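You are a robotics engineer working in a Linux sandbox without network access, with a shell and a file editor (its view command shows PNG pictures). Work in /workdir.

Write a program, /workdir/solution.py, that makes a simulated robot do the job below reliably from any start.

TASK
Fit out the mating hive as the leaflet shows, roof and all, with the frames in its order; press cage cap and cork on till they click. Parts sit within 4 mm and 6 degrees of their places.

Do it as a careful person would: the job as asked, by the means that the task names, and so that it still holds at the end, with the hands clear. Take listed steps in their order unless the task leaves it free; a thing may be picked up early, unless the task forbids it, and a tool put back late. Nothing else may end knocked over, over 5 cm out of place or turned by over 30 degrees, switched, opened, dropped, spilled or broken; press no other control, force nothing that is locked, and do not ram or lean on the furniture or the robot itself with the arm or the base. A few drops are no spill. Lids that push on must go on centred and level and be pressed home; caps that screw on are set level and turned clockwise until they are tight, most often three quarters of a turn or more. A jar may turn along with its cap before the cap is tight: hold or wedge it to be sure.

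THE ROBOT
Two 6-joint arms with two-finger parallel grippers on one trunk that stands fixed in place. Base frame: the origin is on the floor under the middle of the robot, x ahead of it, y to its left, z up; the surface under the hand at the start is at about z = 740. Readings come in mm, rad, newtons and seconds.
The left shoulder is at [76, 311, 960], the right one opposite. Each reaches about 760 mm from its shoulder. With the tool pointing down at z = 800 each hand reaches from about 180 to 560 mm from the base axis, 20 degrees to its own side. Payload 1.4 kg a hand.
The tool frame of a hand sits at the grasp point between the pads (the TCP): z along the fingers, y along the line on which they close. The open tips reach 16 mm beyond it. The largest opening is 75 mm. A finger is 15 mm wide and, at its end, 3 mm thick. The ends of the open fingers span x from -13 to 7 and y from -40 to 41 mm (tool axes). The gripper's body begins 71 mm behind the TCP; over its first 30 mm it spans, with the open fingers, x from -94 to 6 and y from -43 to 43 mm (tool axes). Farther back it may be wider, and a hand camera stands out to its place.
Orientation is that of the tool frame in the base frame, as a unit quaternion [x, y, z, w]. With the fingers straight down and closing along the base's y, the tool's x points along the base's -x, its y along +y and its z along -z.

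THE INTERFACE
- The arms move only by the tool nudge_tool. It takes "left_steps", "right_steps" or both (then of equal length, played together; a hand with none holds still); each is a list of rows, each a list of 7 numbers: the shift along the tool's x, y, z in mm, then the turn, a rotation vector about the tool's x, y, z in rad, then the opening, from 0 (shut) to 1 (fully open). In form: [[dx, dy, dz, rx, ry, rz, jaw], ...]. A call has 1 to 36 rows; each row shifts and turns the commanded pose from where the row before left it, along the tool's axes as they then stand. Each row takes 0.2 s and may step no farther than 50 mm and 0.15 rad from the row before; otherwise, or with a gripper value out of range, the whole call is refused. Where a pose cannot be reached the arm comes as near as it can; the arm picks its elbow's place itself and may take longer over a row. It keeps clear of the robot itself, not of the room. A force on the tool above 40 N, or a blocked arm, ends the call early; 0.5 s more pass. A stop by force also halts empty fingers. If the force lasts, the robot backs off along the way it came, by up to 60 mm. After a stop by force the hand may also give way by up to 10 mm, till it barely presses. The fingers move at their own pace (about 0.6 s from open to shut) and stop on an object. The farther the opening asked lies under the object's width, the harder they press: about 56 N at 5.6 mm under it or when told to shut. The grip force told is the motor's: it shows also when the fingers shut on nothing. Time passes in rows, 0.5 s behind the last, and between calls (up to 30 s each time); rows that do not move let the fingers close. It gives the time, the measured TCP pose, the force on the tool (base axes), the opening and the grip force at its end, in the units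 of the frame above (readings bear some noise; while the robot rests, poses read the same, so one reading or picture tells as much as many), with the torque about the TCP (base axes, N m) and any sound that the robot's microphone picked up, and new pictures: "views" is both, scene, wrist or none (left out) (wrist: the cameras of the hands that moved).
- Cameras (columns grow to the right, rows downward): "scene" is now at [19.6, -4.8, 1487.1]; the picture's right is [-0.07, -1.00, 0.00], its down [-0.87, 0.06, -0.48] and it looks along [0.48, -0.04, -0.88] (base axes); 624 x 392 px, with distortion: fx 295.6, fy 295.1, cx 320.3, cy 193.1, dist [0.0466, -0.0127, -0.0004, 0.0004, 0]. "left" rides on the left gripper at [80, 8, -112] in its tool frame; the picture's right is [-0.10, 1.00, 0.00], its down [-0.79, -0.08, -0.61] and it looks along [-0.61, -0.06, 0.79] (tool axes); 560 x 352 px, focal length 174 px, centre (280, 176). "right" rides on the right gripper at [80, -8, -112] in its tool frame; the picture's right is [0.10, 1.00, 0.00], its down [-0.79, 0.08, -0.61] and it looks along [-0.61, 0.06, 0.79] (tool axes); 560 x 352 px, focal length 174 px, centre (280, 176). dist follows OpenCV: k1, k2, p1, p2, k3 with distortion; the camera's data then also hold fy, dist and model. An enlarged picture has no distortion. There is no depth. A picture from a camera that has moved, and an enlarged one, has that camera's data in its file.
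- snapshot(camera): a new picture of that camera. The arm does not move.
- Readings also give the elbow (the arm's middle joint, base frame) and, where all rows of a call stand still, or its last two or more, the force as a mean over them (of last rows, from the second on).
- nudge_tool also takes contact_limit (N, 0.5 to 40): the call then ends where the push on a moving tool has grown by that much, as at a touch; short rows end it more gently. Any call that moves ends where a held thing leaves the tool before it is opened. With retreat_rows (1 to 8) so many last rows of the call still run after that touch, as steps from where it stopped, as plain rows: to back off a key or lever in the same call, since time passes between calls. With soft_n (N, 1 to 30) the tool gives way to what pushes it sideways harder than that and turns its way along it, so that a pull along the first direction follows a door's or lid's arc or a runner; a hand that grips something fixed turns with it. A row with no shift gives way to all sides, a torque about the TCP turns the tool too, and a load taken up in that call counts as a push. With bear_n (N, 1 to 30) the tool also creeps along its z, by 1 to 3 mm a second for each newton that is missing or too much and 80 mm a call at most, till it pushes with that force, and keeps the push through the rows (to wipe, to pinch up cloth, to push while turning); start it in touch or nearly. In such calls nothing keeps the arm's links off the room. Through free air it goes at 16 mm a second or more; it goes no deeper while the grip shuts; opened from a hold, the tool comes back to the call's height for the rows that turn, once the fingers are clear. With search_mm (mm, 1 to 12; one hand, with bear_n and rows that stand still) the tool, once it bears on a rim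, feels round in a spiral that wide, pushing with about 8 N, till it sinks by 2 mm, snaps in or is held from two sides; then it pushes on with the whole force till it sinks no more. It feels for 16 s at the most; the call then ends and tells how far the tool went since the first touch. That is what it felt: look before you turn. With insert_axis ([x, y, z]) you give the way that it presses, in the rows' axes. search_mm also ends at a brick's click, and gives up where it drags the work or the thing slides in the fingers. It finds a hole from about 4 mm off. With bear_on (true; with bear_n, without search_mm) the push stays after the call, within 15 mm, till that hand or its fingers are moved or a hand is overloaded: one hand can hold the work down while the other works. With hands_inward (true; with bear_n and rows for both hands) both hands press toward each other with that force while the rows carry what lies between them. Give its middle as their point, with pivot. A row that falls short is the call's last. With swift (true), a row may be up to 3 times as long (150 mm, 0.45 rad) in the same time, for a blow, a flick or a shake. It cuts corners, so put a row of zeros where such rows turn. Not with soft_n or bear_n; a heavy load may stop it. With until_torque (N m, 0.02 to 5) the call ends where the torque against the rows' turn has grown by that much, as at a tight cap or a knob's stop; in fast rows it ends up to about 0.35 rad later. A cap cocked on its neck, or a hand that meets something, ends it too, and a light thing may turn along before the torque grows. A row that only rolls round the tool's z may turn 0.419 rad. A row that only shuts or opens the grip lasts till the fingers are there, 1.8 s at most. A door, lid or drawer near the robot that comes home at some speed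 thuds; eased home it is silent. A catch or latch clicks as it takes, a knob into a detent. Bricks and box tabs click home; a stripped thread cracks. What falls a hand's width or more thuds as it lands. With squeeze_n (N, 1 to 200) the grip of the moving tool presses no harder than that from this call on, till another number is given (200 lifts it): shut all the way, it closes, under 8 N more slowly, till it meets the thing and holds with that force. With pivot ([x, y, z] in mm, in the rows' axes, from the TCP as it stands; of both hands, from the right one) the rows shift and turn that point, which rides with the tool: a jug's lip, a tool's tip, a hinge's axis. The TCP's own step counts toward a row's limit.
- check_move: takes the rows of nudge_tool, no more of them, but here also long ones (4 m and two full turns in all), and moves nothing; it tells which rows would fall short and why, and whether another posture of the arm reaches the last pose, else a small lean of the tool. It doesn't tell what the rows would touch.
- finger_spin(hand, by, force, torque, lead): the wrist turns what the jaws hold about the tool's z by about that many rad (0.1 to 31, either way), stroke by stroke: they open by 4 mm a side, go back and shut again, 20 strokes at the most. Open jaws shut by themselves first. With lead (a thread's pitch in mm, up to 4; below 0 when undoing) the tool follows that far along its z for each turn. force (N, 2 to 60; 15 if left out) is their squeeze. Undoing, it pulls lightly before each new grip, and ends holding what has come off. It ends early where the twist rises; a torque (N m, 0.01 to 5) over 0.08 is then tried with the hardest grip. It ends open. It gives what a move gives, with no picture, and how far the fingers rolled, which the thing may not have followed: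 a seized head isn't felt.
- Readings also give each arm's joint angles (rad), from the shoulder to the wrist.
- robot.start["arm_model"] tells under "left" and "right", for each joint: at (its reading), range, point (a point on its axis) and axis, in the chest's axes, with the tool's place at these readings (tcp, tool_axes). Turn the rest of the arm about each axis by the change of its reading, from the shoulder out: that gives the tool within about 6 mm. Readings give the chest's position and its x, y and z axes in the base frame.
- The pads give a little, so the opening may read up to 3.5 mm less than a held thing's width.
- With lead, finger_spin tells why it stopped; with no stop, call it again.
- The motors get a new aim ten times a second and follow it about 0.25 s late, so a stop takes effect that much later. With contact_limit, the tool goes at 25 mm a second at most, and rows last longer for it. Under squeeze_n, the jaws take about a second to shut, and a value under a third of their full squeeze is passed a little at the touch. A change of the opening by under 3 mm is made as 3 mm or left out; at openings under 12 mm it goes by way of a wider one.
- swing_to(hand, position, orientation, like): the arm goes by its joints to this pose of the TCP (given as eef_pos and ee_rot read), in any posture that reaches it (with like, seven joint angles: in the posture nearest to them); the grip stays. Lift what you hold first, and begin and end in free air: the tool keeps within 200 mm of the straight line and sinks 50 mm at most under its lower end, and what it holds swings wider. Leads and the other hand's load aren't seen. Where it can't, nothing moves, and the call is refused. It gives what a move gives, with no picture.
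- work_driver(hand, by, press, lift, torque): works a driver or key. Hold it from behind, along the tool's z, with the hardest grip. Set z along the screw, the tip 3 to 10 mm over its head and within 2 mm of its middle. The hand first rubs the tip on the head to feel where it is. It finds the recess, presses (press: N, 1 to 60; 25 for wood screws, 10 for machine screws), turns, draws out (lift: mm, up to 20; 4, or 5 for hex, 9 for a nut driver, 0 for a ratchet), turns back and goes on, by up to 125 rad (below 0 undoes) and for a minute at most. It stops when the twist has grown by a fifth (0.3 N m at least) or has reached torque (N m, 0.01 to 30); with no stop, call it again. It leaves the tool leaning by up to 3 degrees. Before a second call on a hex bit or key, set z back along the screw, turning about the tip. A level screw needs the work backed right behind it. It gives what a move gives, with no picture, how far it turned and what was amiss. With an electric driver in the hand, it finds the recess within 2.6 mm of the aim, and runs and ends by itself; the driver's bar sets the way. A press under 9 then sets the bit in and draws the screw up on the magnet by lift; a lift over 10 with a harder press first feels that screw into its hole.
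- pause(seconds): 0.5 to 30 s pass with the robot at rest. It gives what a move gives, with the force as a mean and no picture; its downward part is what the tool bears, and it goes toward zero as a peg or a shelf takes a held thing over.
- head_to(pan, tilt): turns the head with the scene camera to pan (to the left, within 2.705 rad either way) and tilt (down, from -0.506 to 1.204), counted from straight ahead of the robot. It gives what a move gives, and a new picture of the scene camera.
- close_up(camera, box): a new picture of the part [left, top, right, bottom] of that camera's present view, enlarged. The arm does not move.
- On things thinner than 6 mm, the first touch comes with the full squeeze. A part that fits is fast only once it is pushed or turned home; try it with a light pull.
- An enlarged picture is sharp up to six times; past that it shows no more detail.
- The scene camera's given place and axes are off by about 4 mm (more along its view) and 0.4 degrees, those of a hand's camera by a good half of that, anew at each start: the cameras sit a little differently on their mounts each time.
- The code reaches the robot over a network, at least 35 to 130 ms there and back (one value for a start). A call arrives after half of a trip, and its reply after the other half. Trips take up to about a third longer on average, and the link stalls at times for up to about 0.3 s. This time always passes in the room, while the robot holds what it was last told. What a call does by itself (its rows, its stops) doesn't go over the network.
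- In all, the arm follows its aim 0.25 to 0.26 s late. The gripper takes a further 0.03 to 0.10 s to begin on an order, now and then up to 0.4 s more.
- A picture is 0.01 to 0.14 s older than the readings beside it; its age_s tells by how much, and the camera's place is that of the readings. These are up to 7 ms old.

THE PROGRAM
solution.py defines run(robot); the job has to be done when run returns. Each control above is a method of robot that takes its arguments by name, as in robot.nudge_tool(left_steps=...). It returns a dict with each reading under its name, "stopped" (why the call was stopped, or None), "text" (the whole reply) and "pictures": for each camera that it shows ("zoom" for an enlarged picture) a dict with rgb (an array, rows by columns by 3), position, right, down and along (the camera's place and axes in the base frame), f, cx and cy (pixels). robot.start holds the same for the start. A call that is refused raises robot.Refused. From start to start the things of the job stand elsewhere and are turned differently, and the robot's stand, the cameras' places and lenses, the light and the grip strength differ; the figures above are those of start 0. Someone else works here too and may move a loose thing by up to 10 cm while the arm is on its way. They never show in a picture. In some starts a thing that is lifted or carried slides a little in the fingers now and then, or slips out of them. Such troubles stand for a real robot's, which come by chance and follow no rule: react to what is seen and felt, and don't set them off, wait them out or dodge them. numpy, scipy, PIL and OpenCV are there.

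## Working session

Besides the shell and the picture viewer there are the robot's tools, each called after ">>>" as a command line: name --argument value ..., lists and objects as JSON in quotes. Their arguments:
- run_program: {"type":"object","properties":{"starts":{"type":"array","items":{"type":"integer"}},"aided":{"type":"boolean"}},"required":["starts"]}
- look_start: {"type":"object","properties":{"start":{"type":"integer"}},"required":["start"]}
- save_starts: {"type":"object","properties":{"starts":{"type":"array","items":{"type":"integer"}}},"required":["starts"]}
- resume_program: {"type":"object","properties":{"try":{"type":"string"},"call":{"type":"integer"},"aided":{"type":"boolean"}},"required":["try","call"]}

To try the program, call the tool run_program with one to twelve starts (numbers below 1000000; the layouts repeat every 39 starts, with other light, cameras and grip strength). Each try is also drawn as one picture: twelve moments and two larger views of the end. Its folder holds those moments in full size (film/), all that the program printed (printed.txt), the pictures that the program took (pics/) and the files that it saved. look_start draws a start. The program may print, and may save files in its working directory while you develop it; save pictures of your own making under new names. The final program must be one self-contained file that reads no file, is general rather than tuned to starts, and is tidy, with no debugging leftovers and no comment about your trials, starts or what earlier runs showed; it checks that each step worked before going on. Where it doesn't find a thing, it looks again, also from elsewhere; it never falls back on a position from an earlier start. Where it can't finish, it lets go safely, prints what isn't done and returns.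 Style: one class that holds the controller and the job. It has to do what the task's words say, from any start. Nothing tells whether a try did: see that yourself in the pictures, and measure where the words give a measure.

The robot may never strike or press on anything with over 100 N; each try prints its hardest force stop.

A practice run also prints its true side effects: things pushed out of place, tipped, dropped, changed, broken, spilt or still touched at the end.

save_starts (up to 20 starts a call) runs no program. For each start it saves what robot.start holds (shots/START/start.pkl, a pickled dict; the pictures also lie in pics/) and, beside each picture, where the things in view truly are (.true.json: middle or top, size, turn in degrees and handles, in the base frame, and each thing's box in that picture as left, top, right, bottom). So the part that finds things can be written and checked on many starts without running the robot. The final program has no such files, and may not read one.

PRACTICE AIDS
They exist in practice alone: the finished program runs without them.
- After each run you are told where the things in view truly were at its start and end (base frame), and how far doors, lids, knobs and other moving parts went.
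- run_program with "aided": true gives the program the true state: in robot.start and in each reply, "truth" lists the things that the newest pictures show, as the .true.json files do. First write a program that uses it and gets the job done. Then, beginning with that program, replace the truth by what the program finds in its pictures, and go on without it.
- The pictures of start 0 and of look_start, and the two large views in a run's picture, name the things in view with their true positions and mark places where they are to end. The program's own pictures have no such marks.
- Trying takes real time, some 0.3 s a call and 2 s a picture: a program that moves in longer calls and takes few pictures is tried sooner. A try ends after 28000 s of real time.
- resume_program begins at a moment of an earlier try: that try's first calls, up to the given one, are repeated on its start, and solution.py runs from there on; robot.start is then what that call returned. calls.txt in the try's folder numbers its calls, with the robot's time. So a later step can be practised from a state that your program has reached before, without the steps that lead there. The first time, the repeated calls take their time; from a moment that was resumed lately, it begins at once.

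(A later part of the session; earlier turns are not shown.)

```bash
cd /workdir && cat src/50_find.py src/60_plan.py src/65_steps.py
```

```text
# ---------------------------------------------------------------- finding things in pictures

def colour_odds(tone, paint, side):
    """Log odds that a tone is that of a paint on a level or an upright face, and not background."""
    def density(middle, spread):
        return np.exp(-0.5 * (((tone - middle) / spread) ** 2).sum(-1)) / np.prod(spread, axis=-1)

    background = 0.7 * density(PAINT_TONES[0], PAINT_SPREADS[0]) + 40
    own = density(PAINT_TONES[paint] + np.multiply.outer(side, SIDE_SHADE), PAINT_SPREADS[paint])
    return np.log(own / background + 0.15).clip(max=2)


def faces(view, bodies, thing, count):
    """Points spread over what shows of a body's faces: where, their paint, and whether they are upright."""
    corners = project(view, carry(thing.at, thing.shape.hull))[0].clip(-2000, 3000)
    steps = np.arange(8 * count)[:, None] * [0.7549, 0.5698] % 1
    pixels = corners.min(0) + steps * np.ptp(corners, axis=0)
    rays = unit(np.c_[(pixels - view.centre) / view.f, np.ones(len(pixels))]) @ view.at[:3, :3].T
    rays = rays[cast(view.at[:3, 3], rays, [thing])[1] == 0][:count]
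    far, who, paint, normal = cast(view.at[:3, 3], rays, [thing] + [other for other in bodies if other is not thing])
    points = view.at[:3, 3] + far[:, None] * rays
    seen = (who == 0) & in_sight(view, points)
    return Record(points=points[seen], paint=paint[seen], side=normal[seen, 2] < 0.5, share=seen.sum() / max(len(rays), 1))


def proof(views, bodies, thing):
    """How well the views bear a body out: by edges and by colour (each about 0 to 1), and how much of it shows."""
    edges, colours, share = [], [], 0
    for view in views:
        marks, face = outline(view, bodies, [thing], 120), faces(view, bodies, thing, 150)
        if len(marks.points) and len(face.points):
            places, weights = crossings(view, marks, 4)
            edges += list((weights * np.exp(-0.5 * places ** 2 / (1 + (0.6 * marks.scale[:, None]) ** 2))).max(1))
            seen = tones(sample(view.image, project(view, face.points)[0])) - view.table
            off = (seen - PAINT_TONES[face.paint] - np.outer(face.side, SIDE_SHADE)) / PAINT_SPREADS[face.paint]
            colours += list(1 / (1 + ((off ** 2).mean(1) / 3) ** 2))
            share = max(share, face.share)
    return Record(edges=sum(edges) / (len(edges) + 4), colour=sum(colours) / (len(colours) + 4), share=share)


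def clues(view, known, spots):
    """A coarse copy of a view, with its tones and its edges by direction; what known bodies cover is blank."""
    shrink = min(1, 0.7 * np.median(np.linalg.norm(spots - view.at[:3, 3], axis=1)) / view.f)
    image = cv2.resize(view.image, None, fx=shrink, fy=shrink, interpolation=cv2.INTER_AREA)
    small = Record(at=view.at, f=view.f * shrink, centre=(view.centre + 0.5) * shrink - 0.5)
    covered = np.zeros(image.shape[:2], np.uint8)
    covered[[0, -1]] = covered[:, [0, -1]] = 1
    for thing in known:
        for part in thing.shape.pieces:
            pixels, depth = project(small, carry(thing.at, part.corners))
            if depth.min() > 5:
                cv2.fillConvexPoly(covered, cv2.convexHull(pixels.round().astype(np.int32)), 1)
    for pixel, depth, radius in zip(*project(small, view.blind[:, :3]), view.blind[:, 3]):
        if depth > radius:
            cv2.circle(covered, tuple(int(v) for v in pixel), int(radius * small.f / depth), 1, -1)
    small.free = 1 - cv2.dilate(covered, np.ones((5, 5), np.uint8))
    small.tone = (tones(image) - view.table).astype(np.float32)
    gx, gy = (cv2.Sobel(small.tone * np.float32([1, 2, 2]), -1, *order) / 4 for order in ((1, 0), (0, 1)))
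    xx, yy, xy = (gx * gx).sum(-1), (gy * gy).sum(-1), (gx * gy).sum(-1)
    strength, angle = np.sqrt(xx + yy), np.arctan2(2 * xy, xx - yy)
    strength = strength ** 2 / (strength ** 2 + 0.015) * small.free
    small.edges = [strength * np.exp(3 * np.cos(angle - k * np.float32(np.pi / 4)) - 3) for k in range(8)]
    return small


def candidates(view, known, kind, rests, near, reach):
    """The poses, resting in one of the given ways within reach of a place, that suit a view best."""
    radius = np.linalg.norm(SHAPES[kind].half)
    step = np.clip(radius / 11, 3, 9)
    spots = np.array(list(product(*[np.arange(c - r, c + r + 1, step) for c, r in zip(near, reach)], [0])))
    pixels, depth = project(view, spots + [0, 0, TABLE])
    spots = spots[(depth > 40) & ((pixels > -20) & (pixels < view.size + 20)).all(1)]
    if not len(spots):
        return []
    small = clues(view, known, spots + [0, 0, TABLE])
    disc = cv2.getStructuringElement(cv2.MORPH_ELLIPSE, (int(0.6 * step) * 2 + 1,) * 2)
    maps = [cv2.blur(cv2.dilate(edge, disc), (3, 3)) for edge in small.edges]
    clutter = 0.12 + 0.8 * np.mean(maps, axis=0)
    maps = [2 * (edge - clutter) * small.free for edge in maps]
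    paints = sorted({part.paint for part in SHAPES[kind].pieces})
    maps += [0.5 * colour_odds(small.tone, paint, side) * small.free for paint in paints for side in (0, 1)]
    maps, (height, width) = np.array(maps, np.float32).ravel(), small.free.shape
    lens = np.array([[small.f, 0, small.centre[0] + 0.5], [0, small.f, small.centre[1] + 0.5], [0, 0, 1]])
    lens, eye, found = lens @ view.at[:3, :3].T, view.at[:3, 3], []
    sight = eye - spots - [0, 0, TABLE]
    cells = np.round(unit(sight)[:, :2] / 0.35) @ [1, 100]
    for rest in rests:
        sweep = 2 * np.pi / (len(likenesses(kind)) if rest[2, 2] > 0.99 else 1)
        yaws = np.linspace(0, sweep, int(np.ceil(sweep * radius / step / 1.5)), endpoint=False)
        patterns = {}
        for cell in np.unique(cells):
            here = spots[cells == cell]
            base, toward = ((here - eye) @ lens.T).astype(np.float32), unit(sight[cells == cell].mean(0))
            for yaw in yaws:
                key = round(wrap(np.arctan2(toward[1], toward[0]) - yaw) / 0.4), round(np.arcsin(toward[2]) / 0.25)
                if key not in patterns:
                    patterns[key] = pattern(kind, rest, key[0] * 0.4, key[1] * 0.25)
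                marks, face = patterns[key]
                turned = spin(Z, yaw)
                ends = project(small, carry(turned, np.array([marks[0], marks[0] + marks[1]])) + here.mean(0))[0]
                layer = np.r_[np.round(np.arctan2(*(ends[1] - ends[0]).T[::-1]) * 8 / np.pi + 4) % 8,
                              8 + 2 * np.searchsorted(paints, face.paint) + face.side].astype(np.int32)
                own = (carry(turned, np.r_[marks[0], face.points]) @ lens.T).astype(np.float32)
                nearness = 1 / np.maximum(own[:, 2:] + base[:, 2], 1)
                column, row = (((own[:, k, None] + base[:, k]) * nearness).clip(0, size - 1).astype(np.int32)
                               for k, size in enumerate((width, height)))
                score = maps.take(row * width + column + (layer * height * width)[:, None]).mean(0)
                found += [(score[i], pose(here[i]) @ turned @ rest) for i in np.argsort(-score)[:2] if score[i] > 0.02]
    hull, best = SHAPES[kind].hull, []
    for _, at in sorted(found, key=lambda entry: -entry[0])[:200]:
        if all(mismatch(kind, at, other) > 2.5 * step for other in best):
            best.append(at)
    return best


def pattern(kind, rest, azimuth, elevation):
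    """Some edge points (with their directions) and face points of a resting thing, as seen from a direction."""
    thing = body(kind, rest)
    toward = np.array([np.cos(azimuth) * np.cos(elevation), np.sin(azimuth) * np.cos(elevation), np.sin(elevation)])
    view = Record(at=frame_of(carry(rest, thing.shape.middle) + 700 * toward, np.cross(toward, [0.01, 0, 1]), -toward),
                  f=1400, centre=np.full(2, 1000.0), size=np.full(2, 2000), blind=np.zeros((0, 4)))
    marks = outline(view, [thing], [thing], 60)
    some = np.linspace(0, len(marks.points) - 1, 40).astype(int)
    return (marks.points[some], marks.tangents[some]), faces(view, [thing], thing, 24)


def mismatch(kind, first, second):
    """How far the corners of a thing lie apart in two poses, allowing for its symmetry."""
    hull = SHAPES[kind].hull
    return np.linalg.norm(carry(first @ likenesses(kind), hull) - carry(second, hull), axis=-1).max(-1).min()


def on_table(thing, shift, turn):
    """The play of a thing that may slide and turn on its support."""
    return [thing], freedoms(pose(carry(thing.at, thing.shape.middle)), [shift, shift, 0, 0, 0, turn])


def search(views, known, kind, rests, near, reach, tries=5):
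    """The best supported pose of a thing near a place, with its proof; None if nothing there resembles it."""
    best = None
    for view in views:
        for at in candidates(view, known, kind, rests, near, reach)[:tries]:
            thing = body(kind, at)
            radius = np.linalg.norm(thing.shape.half)
            fit(views, known + [thing], [thing], [on_table(thing, 4, 5 / radius)], rounds=2)
            thing.proof = proof(views, known + [thing], thing)
            if best is None or credit(thing.proof) > credit(best.proof):
                best = thing
    return best


def credit(shown):
    return shown.edges * shown.colour ** 0.5 * min(1, 0.5 + shown.share)


# ---------------------------------------------------------------- clearances

ROBOT = body("robot", pose())


def gaps(balls, bodies, far=40.0):
    """Distance from each ball to the nearest body, up to a limit."""
    flat = balls.reshape(-1, 4)
    least, bottoms = np.full(len(flat), far), flat[:, 2] - flat[:, 3] - far
    for thing in bodies:
        form = thing.shape
        near = np.flatnonzero(bottoms < carry(thing.at, form.hull)[:, 2].max())
        local = (flat[near, :3] - thing.at[:3, 3]) @ thing.at[:3, :3]
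        close = (np.abs(local - form.middle) - form.half).max(1) - flat[near, 3] < least[near]
        near, offsets = near[close], np.abs(local[close, None] - form.middles)
        offsets[:, form.round, 0] = np.hypot(offsets[:, form.round, 0], offsets[:, form.round, 1])
        offsets[:, form.round, 1] = 0
        outside = offsets - form.halves
        distance = np.linalg.norm(outside.clip(0), axis=-1) + outside.max(-1).clip(max=0)
        least[near] = np.minimum(least[near], distance.min(1) - flat[near, 3])
    return least.reshape(balls.shape[:-1])


def over_table(balls):
    return (balls[..., 2] - balls[..., 3] - TABLE).min(-1)


def off_robot(balls):
    """How far the balls stay from where the robot's guard against itself begins."""
    return gaps(np.concatenate([balls[..., :3], balls[..., 3:].clip(20)], -1), [ROBOT]).min(-1)


def filling(kind):
    """Balls that fill a thing's outline."""
    form = SHAPES[kind]
    counts = np.ceil(2 * form.half / np.clip(form.half.max() / 3.5, 12, 30)).astype(int)
    cell = form.half / counts
    middles = np.array(list(product(*[np.linspace(-h, h, n) for h, n in zip(form.half - cell, counts)]))) + form.middle
    balls = np.c_[middles, np.full(len(middles), 0.8 * np.linalg.norm(cell))]
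    return balls[gaps(balls, [body(kind, pose())]) < 0]


# ---------------------------------------------------------------- grasps

def all_round(middle, width, cost):
    return [(middle, np.array([np.cos(a), np.sin(a), 0]), width, cost) for a in np.arange(6) * np.pi / 6]


# Where the fingers may pinch a thing: the middle, the line of closing, the width, and how poor a hold it is.
FRAME_PINCHES = [((0, 0, 87), X, 19, 0), ((0, 22, 87), X, 19, 1.5), ((0, 67, 89), Z, 10, 5), ((0, 54, 50), X, 19, 6)]
PINCHES = {
    "box": ([((x, 0, 120), X, 14.4, 0) for x in (-111.8, 111.8)]
            + [((x, y, 110), Y, 14.5, 1) for x in (-80, -10, 75) for y in (-72.7, 72.7)]),
    "guard": ([((0, -17, 47), X, 8, 0), ((0, -21, 52), X, 8, 0.5)]
              + [((side * x, -2, z), Y, 4, 0.5) for x, z in ((22, 46), (31, 38), (32, 48)) for side in (1, -1)]),
    "landing board": [((0, -30, 19), X, 14, 0), ((0, -30, 19), Y, 14, 0.3)],
    "foundation frame": FRAME_PINCHES, "brood frame": FRAME_PINCHES, "honey frame": FRAME_PINCHES,
    "feeder": [((0, 0, 84), X, 46, 0), ((21.25, 0, 82), X, 3.5, 0.5), ((21.25, -20, 82), X, 3.5, 1.5),
               ((21.25, 20, 82), X, 3.5, 1.5), ((0, 66, 89), Z, 10, 4)],
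    "float": all_round((0, 0, 78), 11.4, 0) + all_round((0, 0, 40), 11.4, 1),
    "crown board": [((x, 0, 18), Y, 11, abs(x) / 20) for x in (-25, 0, 25)],
    "cage": ([((0, 0, 62), X, 18, 0), ((0, 13, 62), X, 18, 1), ((0, 0, 62), Y, 40, 0.5), ((0, 10, 40), X, 12, 1),
              ((0, 0, 30), Y, 34, 1)] + all_round((0, 0, 69), 11.4, 1)),
    "cap": [((0, 0, 8), X, 19, 0), ((0, 0, 6), Z, 12, 1)],
    "cork": [((0, 0, 18), X, 35.6, 0), ((0, 0, 12), Z, 24, 1)],
    "roof": [((0, 0, 57), Y, 17, 0), ((14, 0, 57), Y, 17, 2)]}
PAD = np.array([(x, 0, z, 0) for x in np.arange(-5, 6, 2) for z in np.arange(-5, 16, 2)], float)
SPARE_OPENINGS = np.array([9, 15, 26])
BACKING = pose(np.outer([0, 14, 32, 55], -Z))
HANDS = list(SIDE)


@cache
def grasps_of(kind):
    """Tool poses in a thing's own axes that pinch it well; those that its symmetry makes alike share a row."""
    options = []
    for middle, axis, width, cost in PINCHES[kind]:
        for angle, flip, shallow in product(np.arange(30) * 12 * DEG, (1, -1), (1, 6, 10, 13)):
            along = carry(spin(axis, angle), X if axis[2] else Z)
            options.append((frame_of(middle - shallow * along, flip * axis, along), width, cost))
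    tools, widths, costs = (np.array(column) for column in zip(*options))
    itself = [body(kind, pose())]
    own = gaps(carry_balls(tools[:, None] @ BACKING, hand_balls("left", widths[:, None] + 8)), itself, 4.0).min((1, 2))
    pads = PAD + np.multiply.outer(widths[:, None] / 2 - 1.2, [0, 1, 0, 0])
    area = 4 * (gaps(carry_balls(tools, pads), itself, 1.0) < 0).sum(1)
    keep = (own > 2) & (area >= 36)
    tools = likenesses(kind) @ tools[keep, None]
    return Record(tools=tools.reshape(-1, 4, 4), alike=tools.shape[1], widths=np.repeat(widths[keep], tools.shape[1]),
                  costs=np.repeat(costs[keep] + (4 - own[keep]) / 2 + 130 / area[keep], tools.shape[1]))


def strain(room):
    """The cost of coming close to a joint's limit."""
    return np.where(room > 0.05, 2 * ((0.3 - room).clip(0) / 0.2) ** 2, np.inf)


def rough_costs(grasps, ways):
    """For each way (poses of a thing, from its rest outward), hand and grasp: a cost that heeds only reach and table."""
    costs, heights = np.full((len(ways), 2, len(grasps.tools)), np.inf), {}
    for row, way in zip(costs, ways):
        level = way[0, 2].round(3).tobytes()
        if level not in heights:
            heights[level] = over_table(carry_balls(way[0] @ grasps.tools, hand_balls("left", grasps.widths + 9)))
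        above = np.flatnonzero(heights[level] > 0.5)
        for side, hand in enumerate(HANDS):
            some = above[solve(hand, way[0] @ grasps.tools[above])[1] > 0.05]
            tools = np.array([way[0] @ grasps.tools[some] @ BACKING[-1], *(way[[0, -1], None] @ grasps.tools[some])])
            row[side, some] = strain(solve(hand, tools)[1].min(0)) + grasps.costs[some] + 1 + tools[1, :, 2, 2]
    return costs


def exact_costs(tools, widths, way, hand, obstacles):
    """What nearness to other things adds to the cost of some grasps, and the best opening for each."""
    empty, laden = way[0] @ tools[:, None] @ BACKING, way @ tools[:, None]
    q, room = solve(hand, np.concatenate([empty, laden], 1))
    links = arm_balls(hand, q)[..., 4:, :]

    def hands(poses, spare):
        return carry_balls(poses, hand_balls(hand, widths[:, None] + spare))

    def clearance(balls):
        return gaps(balls, obstacles, 13.0).min((1, 2))

    margins = np.array([np.minimum(clearance(hands(empty, spare)), spare / 2) for spare in SPARE_OPENINGS])
    margin = np.minimum(margins.max(0), np.minimum(clearance(hands(laden, 0)), clearance(links) - 4))
    own = off_robot(np.concatenate([hands(np.concatenate([empty, laden], 1), 9), links], 2)).min(1)
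    allowed = (margin > 1) & (own > 3) & (room.min(1) > 0.05) & (over_table(links).min(1) > 10)
    spare = SPARE_OPENINGS[(margins + 0.02 * SPARE_OPENINGS[:, None]).argmax(0)]
    return np.where(allowed, ((8 - margin).clip(0) / 4) ** 2 + (15 - own).clip(0) / 6, np.inf), widths + spare


def choose_moves(grasps, start, goal, stops, obstacles):
    """The best chain of moves that takes a thing from one way to another, by as few of the stops as will do.

    Each move tells the hand, the grasp, the ways that it leaves and joins, and the opening at both.
    """
    ways, count = [start, goal], len(grasps.tools)
    costs = rough_costs(grasps, ways).reshape(2, -1, grasps.alike)
    openings, sifted = np.zeros_like(costs), set()

    def make_exact(row, other):
        flat = costs[row].reshape(2, count)
        for side, hand in enumerate(HANDS):
            if (row, side) not in sifted:
                sifted.add((row, side))
                some = np.flatnonzero(np.isfinite(flat[side]))
                balls = carry_balls(ways[row][0] @ grasps.tools[some], hand_balls(hand, grasps.widths[some] + 9))
                flat[side, some[(gaps(balls, obstacles, 2.0).min(1) < 1) | (off_robot(balls) < 3)]] = np.inf
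        merits = np.where(openings[row] > 0, np.inf, costs[row] + costs[other].min(1, keepdims=True)).ravel()
        best = np.argsort(merits)[:min(30, np.isfinite(merits).sum())]
        for side, hand in enumerate(HANDS):
            some = best[best // count == side] % count
            if len(some):
                extra, opening = exact_costs(grasps.tools[some], grasps.widths[some], ways[row], hand, obstacles)
                flat[side, some] += extra
                openings[row].reshape(2, count)[side, some] = opening

    def best_chain(length):
        layers, least = [np.array([0])] + [np.arange(2, len(ways))] * (length - 1) + [np.array([1])], costs.min(2)
        reached, holding = [np.zeros(1)], []
        for here, there in zip(layers, layers[1:]):
            holding.append((reached[-1][:, None] + least[here]).min(0))
            reached.append((holding[-1] + least[there]).min(1))
        row, chain = 1, []
        for layer, held, before in zip(layers[-2::-1], holding[::-1], reached[-2::-1]):
            hold = (held + least[row]).argmin()
            chain.insert(0, (layer[(before + least[layer, hold]).argmin()], row, hold))
            row = chain[0][0]
        return reached[-1][0], chain

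    def move(source, target, hold):
        options = [hold * grasps.alike + costs[row, hold].argmin() for row in (source, target)]
        first, second = (grasps.tools[option % count] for option in options)
        return Record(hand=HANDS[options[0] // count], tool=first, width=grasps.widths[options[0] % count],
                      leave=ways[source], join=ways[target] @ second @ inverse(first), last=target == 1,
                      openings=[openings[row].ravel()[option] for row, option in zip((source, target), options)],
                      cost=costs[[source, target], hold].min(1).sum())

    for length in (1, 2, 3):
        if length == 2:
            ways += stops() if np.isfinite(costs).any((1, 2)).all() else []
            if len(ways) == 2:
                return None
            costs = np.r_[costs, rough_costs(grasps, ways[2:]).reshape(len(ways) - 2, -1, grasps.alike)]
            openings = np.r_[openings, np.zeros_like(costs[2:])]
        for _ in range(80):
            total, chain = best_chain(length)
            if np.isinf(total):
                break
            unsure = [(row, other) for *rows, hold in chain for row, other in (rows, rows[::-1])
                      if not openings[row, hold, costs[row, hold].argmin()]]
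            if not unsure:
                return [move(*link) for link in chain]
            for row, other in unsure:
                make_exact(row, other)
    return None


# ---------------------------------------------------------------- paths through free air

def span(hand, first, second):
    """A measure (mm) of the way between two postures."""
    levers = np.array([480, 480, 400, 330, 300, 260])
    return np.linalg.norm((first - second) * levers, axis=-1)


def find_path(hand, start, end, clearance):
    """Postures from start to end whose straight joins keep clear; clearance gives the margin of postures."""
    def detours(q):
        at = forward(hand, q)
        inward = unit((shoulder(hand) - at[:3, 3]) * [1, 1, 0])
        aside = np.cross(Z, inward)
        moved = [pose(at[:3, 3] + up * Z + back * inward + across * aside, pitch * aside) @ pose(-at[:3, 3]) @ at
                 for up, back, across, pitch in product((0, 35, 80, 130, 190), (-70, 0, 60, 140), (-90, 0, 90), (0, 0.45))]
        postures, room = solve(hand, np.array(moved))
        postures = np.r_[[q], postures[room > 0.06]]
        return postures[np.argsort(span(hand, q, postures))]

    def clear(firsts, seconds, wanted):
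        firsts, seconds = np.broadcast_arrays(firsts, seconds)
        shares = np.linspace(0, 1, int(span(hand, firsts, seconds).max() / 18) + 2)[:, None, None]
        postures = firsts + shares * (seconds - firsts)
        needed = np.minimum(*(margin + 0.2 * span(hand, postures, q) - 1.5 for margin, q in zip(at_ends, (start, end))))
        return (clearance(postures) >= needed.clip(max=wanted)).all(0)

    at_ends = clearance(np.array([start, end]))
    for wanted in (28, 14):
        if clear(start[None], end[None], wanted)[0]:
            return np.array([start, end])
        outs, ins = (vias[clear(q[None], vias, wanted)] for q, vias in ((start, detours(start)), (end, detours(end))))
        lengths = (span(hand, start, outs)[:, None] + span(hand, outs[:, None], ins) + span(hand, ins, end)
                   + 40 * (np.arange(len(outs))[:, None] > 0) + 40 * (np.arange(len(ins)) > 0))
        order = np.argsort(lengths, axis=None)
        order = np.r_[order[:60], order[60::max(1, len(order) // 200)]]
        for batch in np.array_split(order, len(order) // 15 + 1):
            first, second = np.unravel_index(batch, lengths.shape)
            for k in np.flatnonzero(clear(outs[first], ins[second], wanted))[:1] if len(batch) else ():
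                return np.array([start, outs[first[k]], ins[second[k]], end])
    return None


# ---------------------------------------------------------------- the leaflet's steps

def step(name, kind, base, place, way):
    """A part, its seat on a base, and the offsets from the seat by which it gets there (last one first)."""
    return Record(name=name, kind=kind, base=base, seat=pose(place), way=np.array([(0, 0, 0), *way], float))


def upward(*heights):
    return np.outer(heights, Z)


STEPS = [
    step("guard", "guard", "box", (0, -81, 26), [(0, 0, 20), (0, 0, 42), (0, -25, 50)]),
    step("landing board", "landing board", "box", (0, -80.5, 6.3), [(0, -20, 0), (0, -45, 0), (0, -60, 22)]),
    step("foundation frame", "foundation frame", "box", (-80.2, 0, 37), upward(19, 60, 116)),
    step("brood frame", "brood frame", "box", (-45.1, 0, 37), upward(19, 60, 116)),
    step("second brood frame", "brood frame", "box", (-10, 0, 37), upward(19, 60, 116)),
    step("honey frame", "honey frame", "box", (25.1, 0, 37), upward(19, 60, 116)),
    step("feeder", "feeder", "box", (75, 0, 37), upward(19, 60, 116)),
    step("float", "float", "feeder", (0, 0, 3), upward(50, 96, 112)),
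    step("crown board", "crown board", "box", (0, 0, 135), upward(6, 25)),
    step("cage", "cage", "crown board", (*CAGE_SLOT, PLY - 56), upward(30, 60, 98)),
    step("cork", "cork", "crown board", (*CORK_HOLE, PLY - 10), upward(14, 52)),
    step("cap", "cap", "cage", (0, 0, 65), upward(12, 40)),
    step("roof", "roof", "crown board", (0, 0, -11), upward(20, 46, 60))]

# How a thing may lie on the table (degrees about its own axes); it is set down in the first ones.
RESTS = {"guard": [(-90, 0, 0), (60, 0, 0)], "leaflet": [(-26.8, 0, 0)]}


def rests_of(kind):
    return [resting(kind, turn) for turn in RESTS.get(kind, [(0, 0, 0)])]


def seat_way(step, base):
    return base @ pose(step.way) @ step.seat


def lifting_way(at, height):
    return pose(upward(0, height / 3, 2 * height / 3, height)) @ at
```

```bash
cd /workdir && cat src/68_control.py src/70_robot.py src/72_look.py src/75_handle.py dev/hooks.py dev/exp1.py build.py
```

```text
# ---------------------------------------------------------------- steering a soft arm
# An arm's error has 18 parts: each joint's fixed offset and passing drift, then its camera's shift and turn.

SLACK = np.array([0.25, 1.1, 0.9, 1.1, 0.8, 0.85]) * DEG  # how far friction holds each joint behind its aim
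JUMP = np.array([0.1, 0.17, 0.2, 0.27, 0.13, 0.12]) * DEG  # how unevenly each joint slips
DRIFT = 0.25 * DEG
ERROR_SPREADS = np.r_[np.array([1.0, 1.8, 2.0, 2.2, 2.0, 2.2]) * DEG, np.full(6, DRIFT), 2, 2, 2, np.full(3, 0.3 * DEG)]
JOINT_CHOICES = np.array(list(product((0, 1), repeat=6)), float)


def joints_of(reply, hand):
    q, side = reply[hand + "_joint angles"], SIDE[hand]
    return np.array([-side * q[0], q[1], q[3], q[4], side * (q[5] - np.pi / 2), -side * q[6]])


def new_arm(hand, start):
    q = joints_of(start, hand)
    usual = solve(hand, pose((400, 150 * SIDE[hand], 820), (0, np.pi, 0)))[0]
    tip = np.c_[point_rates(hand, usual, forward(hand, usual)[:3, 3])[:3], np.zeros((3, 12))]
    return Record(hand=hand, q=q, aim=q, slack=SLACK.copy(), sag=np.zeros(6), jaw=FULL_OPENING, opening=FULL_OPENING,
                  mount=inverse(forward(hand, q)) @ camera_pose(start["pictures"][hand]), error=np.zeros(18),
                  doubt=np.linalg.inv(np.diag(ERROR_SPREADS ** -2.0) + tip.T @ tip / 7 ** 2), table=TABLE_TONE,
                  held=None, grip=None, parked=False)


def offsets_of(arm):
    return arm.error[:6] + arm.error[6:12]


def tool_of(arm):
    return forward(arm.hand, arm.q + offsets_of(arm))


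def eye_of(arm):
    return tool_of(arm) @ arm.mount @ pose(arm.error[12:15], arm.error[15:])


def note_posture(arm, q):
    """Takes new joint readings; the drift of a joint that has moved is no longer known."""
    kept = np.r_[np.ones(6), np.exp(-np.abs(q - arm.q) / 0.15), np.ones(6)]
    arm.q, arm.error = q, arm.error * kept
    arm.doubt = arm.doubt * np.outer(kept, kept) + np.diag((1 - kept ** 2) * DRIFT ** 2 + (0.015 * ERROR_SPREADS) ** 2)


def eye_play(arm):
    """The twists by which a hand's camera may be off, and the arm's error that goes with each."""
    joints = joint_twists(arm.hand, arm.q + offsets_of(arm))
    rates = np.c_[joints, joints, freedoms(eye_of(arm), np.ones(6))]
    twists = np.linalg.cholesky(rates @ arm.doubt @ rates.T)
    return twists, np.linalg.solve(twists, rates @ arm.doubt).T


def point_rates(hand, q, point):
    """How each joint shifts a point that rides on the tool, and how it turns the tool."""
    twists = joint_twists(hand, q)
    return np.r_[twists[:3] + np.cross(twists[3:].T, point).T, twists[3:]]


def rows_through(poses, jaw):
    """Rows for nudge_tool that lead through poses."""
    rows = []
    for start, end in zip(poses, poses[1:]):
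        count = int(max(np.linalg.norm(end[:3, 3] - start[:3, 3]) / 48, np.linalg.norm(turn_of(inverse(start) @ end)) / 0.145))
        marks = between(start, end, np.linspace(0, 1, count + 2))
        steps = inverse(marks[:-1]) @ marks[1:]
        rows += np.c_[steps[:, :3, 3], turn_of(steps), np.full(count + 1, jaw / FULL_OPENING)].tolist()
    return rows


def paced(hand, path, speed):
    """A posture for each row along a path, at a speed in mm a row, easing in and out."""
    lengths = np.r_[0, np.cumsum(span(hand, path[:-1], path[1:]) + 1e-6)]
    tools = forward(hand, path)
    travel = max(np.linalg.norm(np.diff(tools[:, :3, 3], axis=0), axis=1).sum(), 0.6 * lengths[-1])
    count = int(travel / speed) + 2
    strides = np.minimum(np.arange(count) + 0.8, np.arange(count)[::-1] + 0.5).clip(max=2.5)
    marks = np.cumsum(strides) / strides.sum() * lengths[-1]
    return np.array([np.interp(marks, lengths, angles) for angles in path.T]).T


def aims_for(arm, path):
    """Aims that run ahead of a path by as much as friction holds the joints back; and how each joint ends."""
    reached, senses = arm.q, [np.zeros(6)]
    for q in path:
        moved = np.abs(q - reached) > 0.0014
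        senses.append(np.where(moved, np.sign(q - reached), senses[-1]))
        reached = np.where(moved, q, reached)
    senses = np.array(senses[1:] + senses[-1:])
    leads = np.where(senses == 0, 0.6 * (arm.aim - arm.q - arm.sag), senses * arm.slack)
    leads[0] *= 0.75
    return np.r_[[arm.q], path] + arm.sag + leads, senses[-1]


def correction(arm, goal, point, weights):
    """The weighted miss of a point on the tool, and an aim that mends it with the joints that suit best."""
    at = tool_of(arm)
    miss = weights @ np.r_[carry(goal, point) - carry(at, point), turn_of(goal @ inverse(at))]
    rates = weights @ point_rates(arm.hand, arm.q + offsets_of(arm), carry(at, point))
    chosen = rates * JOINT_CHOICES[:, None]
    turns = np.linalg.solve(np.swapaxes(chosen, 1, 2) @ chosen + 60 * np.eye(6), (miss @ chosen)[..., None])[..., 0]
    left = ((miss - turns @ rates.T) ** 2).sum(1) + 0.5 * JOINT_CHOICES @ ((rates * JUMP) ** 2).sum(0)
    turn, lead = turns[1 + left[1:].argmin()], arm.aim - arm.q - arm.sag
    sense = np.sign(turn)
    lead = np.where(sense == 0, 0.6 * lead, np.where(lead * sense > 0.6 * arm.slack, lead, 0.7 * sense * arm.slack))
    return np.linalg.norm(miss), arm.q + turn + arm.sag + lead


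def miss_weights(axis, along, radius):
    """Weights for a miss: less along an axis than across it, and a turn counts by how far it moves a radius."""
    weights = np.diag([1.0, 1, 1, radius, radius, radius])
    weights[:3, :3] -= (1 - along) * np.outer(axis, axis)
    return weights


# ---------------------------------------------------------------- the controller and the job

PARKING = {hand: pose((130, 560 * side, 1000), (0, np.pi, 0)) for hand, side in SIDE.items()}


class HiveFitter:
    """Keeps track of the arms and of the things on the table, and fits out the hive."""

    def __init__(self, robot):
        self.robot = robot
        self.arms = {hand: new_arm(hand, robot.start) for hand in HANDS}
        self.head = Record(error=pose(), table=TABLE_TONE, picture=None)
        self.things = {}
        self.seated = set()
        self.sounds = ""

    # ------------------------------------------------------------ moving

    def order(self, control, **arguments):
        """Calls one of the robot's controls and takes in the readings."""
        try:
            reply = getattr(self.robot, control)(**arguments)
        except self.robot.Refused as refusal:
            raise RuntimeError(f"{control} was refused: {refusal}") from refusal
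        for hand, arm in self.arms.items():
            if hand + "_opening" in reply:
                note_posture(arm, joints_of(reply, hand))
                arm.opening = reply[hand + "_opening"]
                if arm.held:
                    arm.held.at = tool_of(arm) @ arm.grip
        self.sounds += reply.get("text", "")
        return reply

    def swing(self, arm, aim):
        at = forward(arm.hand, aim)
        self.order("swing_to", hand=arm.hand, position=at[:3, 3].tolist(),
                   orientation=Rotation.from_matrix(at[:3, :3]).as_quat().tolist())
        arm.aim = aim

    def relax(self, arm):
        """Sets an arm's aim to where it is, so that it presses on nothing."""
        self.swing(arm, (arm.q + arm.sag).clip(JOINT_LOW + 0.02, JOINT_HIGH - 0.02))

    def nudge(self, arm, aims, **options):
        aims = np.clip(aims, np.maximum(JOINT_LOW + 0.012, [-9, -9, ELBOW_CRANK + 0.1, -9, -9, -9]), JOINT_HIGH - 0.012)
        rows = rows_through(forward(arm.hand, np.r_[[arm.aim], aims]), arm.jaw)
        arm.aim, arm.parked = aims[-1], False
        for first in range(0, len(rows), 36):
            reply = self.order("nudge_tool", **{arm.hand + "_steps": rows[first:first + 36]}, **options)
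            if reply["stopped"]:
                self.relax(arm)
                raise RuntimeError(f"the {arm.hand} arm was stopped: {reply['stopped']}")
        return reply

    def drive(self, arm, path, speed, free=True):
        """Leads an arm along postures; in free air it learns how far its joints lag."""
        start = arm.q
        aims, senses = aims_for(arm, paced(arm.hand, np.r_[[start], path - offsets_of(arm)], speed))
        self.nudge(arm, aims)
        if free:
            lag = (arm.aim - arm.q - arm.sag - senses * arm.slack) * (senses * (arm.q - start) > 0.03)
            arm.slack = (arm.slack + 0.1 * senses * lag).clip(0.5 * SLACK, 2 * SLACK)
            arm.sag = arm.sag + (0.5 if arm.held else 0.1) * lag

    def glide(self, arm, poses, speed=12, free=True):
        """Leads the tool in straight lines through poses."""
        corners = [tool_of(arm), *poses]
        line = np.concatenate([between(a, b, np.linspace(0, 1, 7)[1:]) for a, b in zip(corners, corners[1:])])
        path, room = solve(arm.hand, line)
        if room.min() < -0.03:
            raise RuntimeError(f"the {arm.hand} arm doesn't reach")
        self.drive(arm, path, speed, free)

    def settle(self, arm, goal, point, weights, within, tries=5):
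        """Corrects the arm till a point on the tool is where the goal would put it."""
        for _ in range(tries):
            miss, aim = correction(arm, goal, point, weights)
            if miss < within:
                return
            self.nudge(arm, [(arm.aim + aim) / 2, aim])

    def obstacles(self, *but):
        return [thing for thing in self.things.values() if not any(thing is other for other in but)]

    def travel(self, arm, goal, opening=None):
        """Takes the tool through free air to a pose, the other arm out of its way."""
        if goal is not PARKING[arm.hand]:
            self.park(self.arms[OTHER[arm.hand]])
        arm.jaw = arm.jaw if opening is None else opening
        own, obstacles = hand_balls(arm.hand, max(arm.opening, arm.jaw)), self.obstacles(arm.held)
        if arm.held:
            own = np.r_[own, carry_balls(arm.grip, filling(arm.held.kind))]

        def clearance(postures):
            balls = np.concatenate([carry_balls(forward(arm.hand, postures), own),
                                    arm_balls(arm.hand, postures)[..., 3:, :]], -2)
            sides = (780 - np.abs(balls[..., 1]) - balls[..., 3]).min(-1)
            return np.min([gaps(balls, obstacles).min(-1), over_table(balls), off_robot(balls) + 12, sides], axis=0)

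        end, room = solve(arm.hand, goal)
        path = find_path(arm.hand, arm.q + offsets_of(arm), end, clearance) if room > 0 else None
        if path is None:
            raise RuntimeError(f"the {arm.hand} arm finds no way")
        self.drive(arm, np.concatenate([np.linspace(a, b, 6)[1:] for a, b in zip(path, path[1:])]), 26 if arm.held else 34)

    def park(self, arm):
        if not arm.parked:
            self.travel(arm, PARKING[arm.hand])
            arm.parked = True

    def set_jaws(self, arm, opening, **options):
        arm.jaw = min(opening, FULL_OPENING)
        self.nudge(arm, [arm.aim] * 2, **options)

    # ------------------------------------------------------------ looking

    def blind_balls(self):
        return np.concatenate([np.r_[carry_balls(tool_of(arm), hand_balls(hand, arm.opening)) + [0, 0, 0, 2],
                                     arm_balls(hand, arm.q + offsets_of(arm)) + [0, 0, 0, 12]]
                               for hand, arm in self.arms.items()])

    def hand_view(self, arm):
        picture = self.order("snapshot", camera=arm.hand)["pictures"][arm.hand]
        view = view_of(picture, eye_of(arm), self.blind_balls())
        view.table = arm.table = balance(view, arm.table)
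        return view

    def match(self, view, eye_twists, held=None, unsure=(), loose=()):
        """Fits a view's camera and the things in it to each other.

        Unsure things may have slid, loose ones may also be tilted or raised. What the view doesn't bear
        out stays as it was known.
        """
        def distance(thing):
            pixels, depth = project(view, carry(thing.at, np.r_[thing.shape.hull, [thing.shape.middle]]))
            inside = (depth > 20) & ((pixels > 0) & (pixels < view.size)).all(1)
            return depth[inside].min() if inside.any() else np.inf

        chief = [thing for thing in [held, *unsure, *loose] if thing]
        others = sorted((thing for thing in self.obstacles(*chief) if thing.kind != "leaflet"), key=distance)
        wanted = chief + [thing for thing in others[:8] if distance(thing) < 2.5 * view.f]
        play, before = [([view] + [held] * bool(held), eye_twists)], [thing.at for thing in wanted]
        hive = [thing for thing in self.obstacles(held) if thing.name in self.seated or thing.name == "box"]
        for thing in wanted:
            middle, radius = pose(carry(thing.at, thing.shape.middle)), np.linalg.norm(thing.shape.half)
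            if thing is held:
                arm = next(arm for arm in self.arms.values() if arm.held is held)
                play.append(([thing], freedoms(tool_of(arm), [3, 1.5, 3, 2 * DEG, 5 * DEG, 2 * DEG])))
            elif any(thing is other for other in loose):
                play.append(([thing], freedoms(middle, [3, 3, 3] + [3 / radius] * 3)))
            else:
                spread = 3 if any(thing is other for other in unsure) else 0.8
                members, twists = on_table(thing, spread, spread / radius)
                play.append((hive if thing.name == "box" else members, twists))
        result = fit([view], list(self.things.values()), wanted, play)
        for thing, at in zip(wanted, before):
            share, count = result.borne[thing.name]
            if (share < 0.25 or count < 20) and thing is not held and not any(thing is other for other in hive):
                thing.at = at
        return result

    def look(self, arm, unsure=(), loose=()):
        """Takes a picture from a hand and learns from it where the hand, its load and the things around are."""
        view = self.hand_view(arm)
        twists, errors = eye_play(arm)
        result = self.match(view, twists, arm.held, unsure, loose)
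        arm.error = arm.error + errors @ result.amounts[:6]
        arm.doubt = arm.doubt - 0.9 * errors @ (np.eye(6) - result.covariance[:6, :6]) @ errors.T
        if arm.held:
            arm.grip = inverse(tool_of(arm)) @ arm.held.at
        view.borne = result.borne
        return view

    # ------------------------------------------------------------ taking and putting

    def take(self, thing, move):
        """Grasps a thing and lifts it clear."""
        arm = self.arms[move.hand]
        way = inverse(thing.at) @ move.leave
        self.travel(arm, thing.at @ move.tool @ BACKING[-1], move.openings[0])
        self.look(arm, unsure=[thing])
        goal = thing.at @ move.tool
        weights = miss_weights(goal[:3, 2], 0.6, 25)
        self.glide(arm, [goal @ BACKING[2]])
        self.settle(arm, goal @ BACKING[2], 8 * Z, weights, 2)
        self.glide(arm, [goal], 8)
        self.settle(arm, goal, 8 * Z, weights, 1.6, 3)
        self.set_jaws(arm, 0)
        if abs(arm.opening - move.width + 1) > 3.5:
            raise RuntimeError(f"the {thing.name} isn't between the fingers")
        arm.held, arm.grip = thing, inverse(tool_of(arm)) @ thing.at
        arm.grip = pose(-carry(arm.grip, move.tool[:3, 3]) * Y) @ arm.grip
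        self.glide(arm, pose(upward(*(thing.at @ way)[1:, 2, 3] - thing.at[2, 3])) @ tool_of(arm))

    def let_go(self, arm, opening):
        """Opens the fingers and draws them back."""
        self.relax(arm)
        arm.held = None
        self.set_jaws(arm, opening)
        arm.sag = np.zeros(6)
        self.glide(arm, tool_of(arm) @ BACKING[1:])

    def put(self, thing, move, base):
        """Brings a held thing along its way to its rest, and lets go."""
        arm, way = self.arms[move.hand], inverse(base.at) @ move.join

        def tool_for(index):
            return base.at @ way[index] @ inverse(arm.grip)

        inward = unit(move.join[0, :3, 3] - move.join[1, :3, 3])
        weights = miss_weights(inward, 0.35, 0.7 * np.linalg.norm(thing.shape.half[:2]))
        self.travel(arm, tool_for(-1))
        self.look(arm, unsure=[base])
        point = carry(arm.grip, move.point)
        self.glide(arm, [tool_for(-1), *[tool_for(k) for k in range(len(way) - 2, move.mouth - 1, -1)]])
        self.settle(arm, tool_for(move.mouth), point, weights, 2, 3)
        self.look(arm)
        point = carry(arm.grip, move.point)
        self.settle(arm, tool_for(move.mouth), point, weights, 0.9, 6)
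        self.insert(arm, move, [tool_for(k) for k in range(move.mouth - 1, -1, -1)], inward)
        self.let_go(arm, move.openings[1])
        return self.look(arm, loose=[thing])

    def insert(self, arm, move, poses, inward):
        self.glide(arm, [*poses, pose(2 * inward) @ poses[-1]], 4, free=False)



import pickle, time, traceback, json
np.set_printoptions(precision=1,suppress=True,linewidth=200)
KIND={'hive box':'box','mouse guard':'guard','frame feeder':'feeder','feeder float':'float','queen cage':'cage','cage cap':'cap','feed cork':'cork','hive roof':'roof','frame rack':'rack'}
def dd(A,B): return np.r_[B[:3,3]-A[:3,3],turn_of(B@inverse(A))/DEG]
class Dev(HiveFitter):
    def __init__(s,robot):
        super().__init__(robot); s.f=open('log.txt','w'); s.log=[]; s.t=0; s.n=0; s.truth={}; s.t0=time.time(); s.looks=[]
    def say(s,*a): print('%d|%.0f'%(s.n,s.t),*a,file=s.f,flush=True)
    def order(s,control,**k):
        q0={h:a.q for h,a in s.arms.items()}; r=super().order(control,**k); s.n+=1; s.t=r.get('time_s',s.t); s.reply=r
        extra=[l for l in r.get('text','').split('\n') if l and not l.startswith(('time_s','left_','right_','chest','head pan','left joints','right joints'))]
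        if r.get('stopped') or (extra and control not in('snapshot','close_up')): s.say('   !',control,r.get('stopped'),extra)
        if r.get('truth'): s.truth=r['truth']
        s.log.append((control,{h:(a.aim,a.q,a.opening,a.held and a.held.name,a.sag,a.slack,r.get(h+'_contact_force')) for h,a in s.arms.items()},s.t))
        return r
    def true_rel(s,thing,base='box'):
        "estimate minus truth of a thing's middle, relative to the box where it is seen"
        def T(th):
            c=[t for t in s.truth or [] if KIND.get(t['name'],t['name'])==th.kind]
            return min(c,key=lambda t:np.linalg.norm(t['centre']-carry(th.at,th.shape.middle))) if c else None
        t=T(thing)
        if not t: return ''
        e=carry(thing.at,thing.shape.middle)-t['centre']; b=s.things.get(base); tb=b and T(b); out='err%s tilt %s/%.0f'%(e,t['tilt'],np.arccos(thing.at[2,2].clip(-1,1))/DEG)
        if tb and thing is not b:
            eb=carry(b.at,b.shape.middle)-tb['centre']; loc=(np.array(t['centre'])-tb['centre'])@spin(Z,tb['yaw']*DEG)[:3,:3]+b.shape.middle-thing.shape.middle
            out+=' rel%s'%(e-eb)+(' TRUE in box %s yaw %.0f'%(loc,wrap((t['yaw']-tb['yaw'])*DEG)/DEG) if np.linalg.norm(loc[:2])<170 else '')
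        return out
    def look(s,arm,unsure=(),loose=()):
        e0=eye_of(arm); g0=arm.grip if arm.held else None; pre={n:(t.kind,t.at) for n,t in s.things.items()}; pa=pickle.dumps({k:v for k,v in vars(arm).items() if k!='held'})
        v=super().look(arm,unsure,loose); ch=[t for t in [arm.held,*unsure,*loose] if t]
        s.looks.append(dict(n=s.n,pre=pre,arm=pa,held=arm.held and arm.held.name,unsure=[t.name for t in unsure],loose=[t.name for t in loose],seated=set(s.seated),at=v.at,blind=v.blind,table=v.table,post={n:(t.kind,t.at) for n,t in s.things.items()},truth=s.truth))
        s.say('  look',arm.hand[0],dd(e0,eye_of(arm)),'' if g0 is None else 'grip%s'%dd(g0,arm.grip),' '.join('%s %.2f/%d'%(n[:4],*b) for n,b in v.borne.items()),'\n      ',' ; '.join(t.name+' '+s.true_rel(t) for t in ch))
        return v
    def settle(s,arm,goal,point,weights,within,tries=5):
        m0=correction(arm,goal,point,weights)[0]; n=s.n; super().settle(arm,goal,point,weights,within,tries)
        s.say('  settle %.1f -> %.1f in %d'%(m0,correction(arm,goal,point,weights)[0],s.n-n))
    def take(s,thing,move):
        s.say('TAKE',thing.name,move.hand,'cost %.1f'%move.cost,'open',move.openings,'tool',move.tool[:3,3],'z',(thing.at@move.tool)[:3,2]*10); super().take(thing,move); s.say('  opening',s.arms[move.hand].opening)
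    def close(s):
        pickle.dump(dict(log=s.log,looks=s.looks),open('data.pkl','wb')); s.say('real %.0f'%(time.time()-s.t0))
    def from_truth(s,start):
        L=pickle.load(open('/workdir/dev/layouts.pkl','rb'))
        b=[t for t in s.robot.start['truth'] if t['name']=='hive box'][0]['centre']
        W=min(L,key=lambda W:np.linalg.norm(carry(W['box'][1],SHAPES['box'].middle)-b))
        s.things={n:body(k,at,n) for n,(k,at) in W.items()}
        for a in s.arms.values(): s.swing(a,solve(a.hand,PARKING[a.hand])[0]); a.parked=True
def main(robot,job):
    d=Dev(robot)
    try: job(d)
    except Exception: d.say(traceback.format_exc()); print('CRASH',traceback.format_exc()[-300:])
    finally: d.close()
def job(d):
    d.from_truth(0)
    for h in HANDS:
        a=d.arms[h]; b=d.things['box'].at[:3,3]
        for p,pitch in (([b[0]-120,b[1]+150*SIDE[h],1010],.3),):
            az=np.arctan2(p[1]-300*SIDE[h],p[0]-60); d.travel(a,pose(p)@spin(Z,az)@spin(Y,np.pi-pitch)); d.look(a); d.look(a)
    for st in STEPS[2:]:
        th=d.things[st.name]; base=d.things[st.base]; t=time.time()
        racked='frame' in st.kind or th.at[2,3]>745
        ch=choose_moves(grasps_of(st.kind),lifting_way(th.at,112 if racked else 30),seat_way(st,base.at),lambda:[],d.obstacles(th))
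        d.say('STEP',st.name,'plan %.1fs'%(time.time()-t))
        if not ch: d.say('no plan'); continue
        m=ch[0]; m.point=np.array([0,0,84. if 'frame' in st.kind or st.kind=='feeder' else 0]); m.mouth={'float':2,'cage':2,'roof':2}.get(st.kind,1)
        try:
            d.take(th,m); d.put(th,m,base); d.seated.add(th.name); d.say('  RESULT',min([dd(w,th.at) for w in seat_way(st,base.at)[0]@likenesses(st.kind)],key=lambda e:abs(e[5])))
        except RuntimeError as e:
            d.say('  TROUBLE',e); a=d.arms[m.hand]; d.let_go(a,m.openings[0])
def run(robot): main(robot,job)
import glob,sys
text=''.join(open(f).read() for f in sorted(glob.glob('/workdir/src/*.py')))
open('/workdir/dev/hive.py','w').write(text)
if len(sys.argv)>1:
    open('/workdir/solution.py','w').write(text+''.join('\n\n'+open('/workdir/dev/'+a+'.py').read() for a in sys.argv[1:] if a!='clean'))
```

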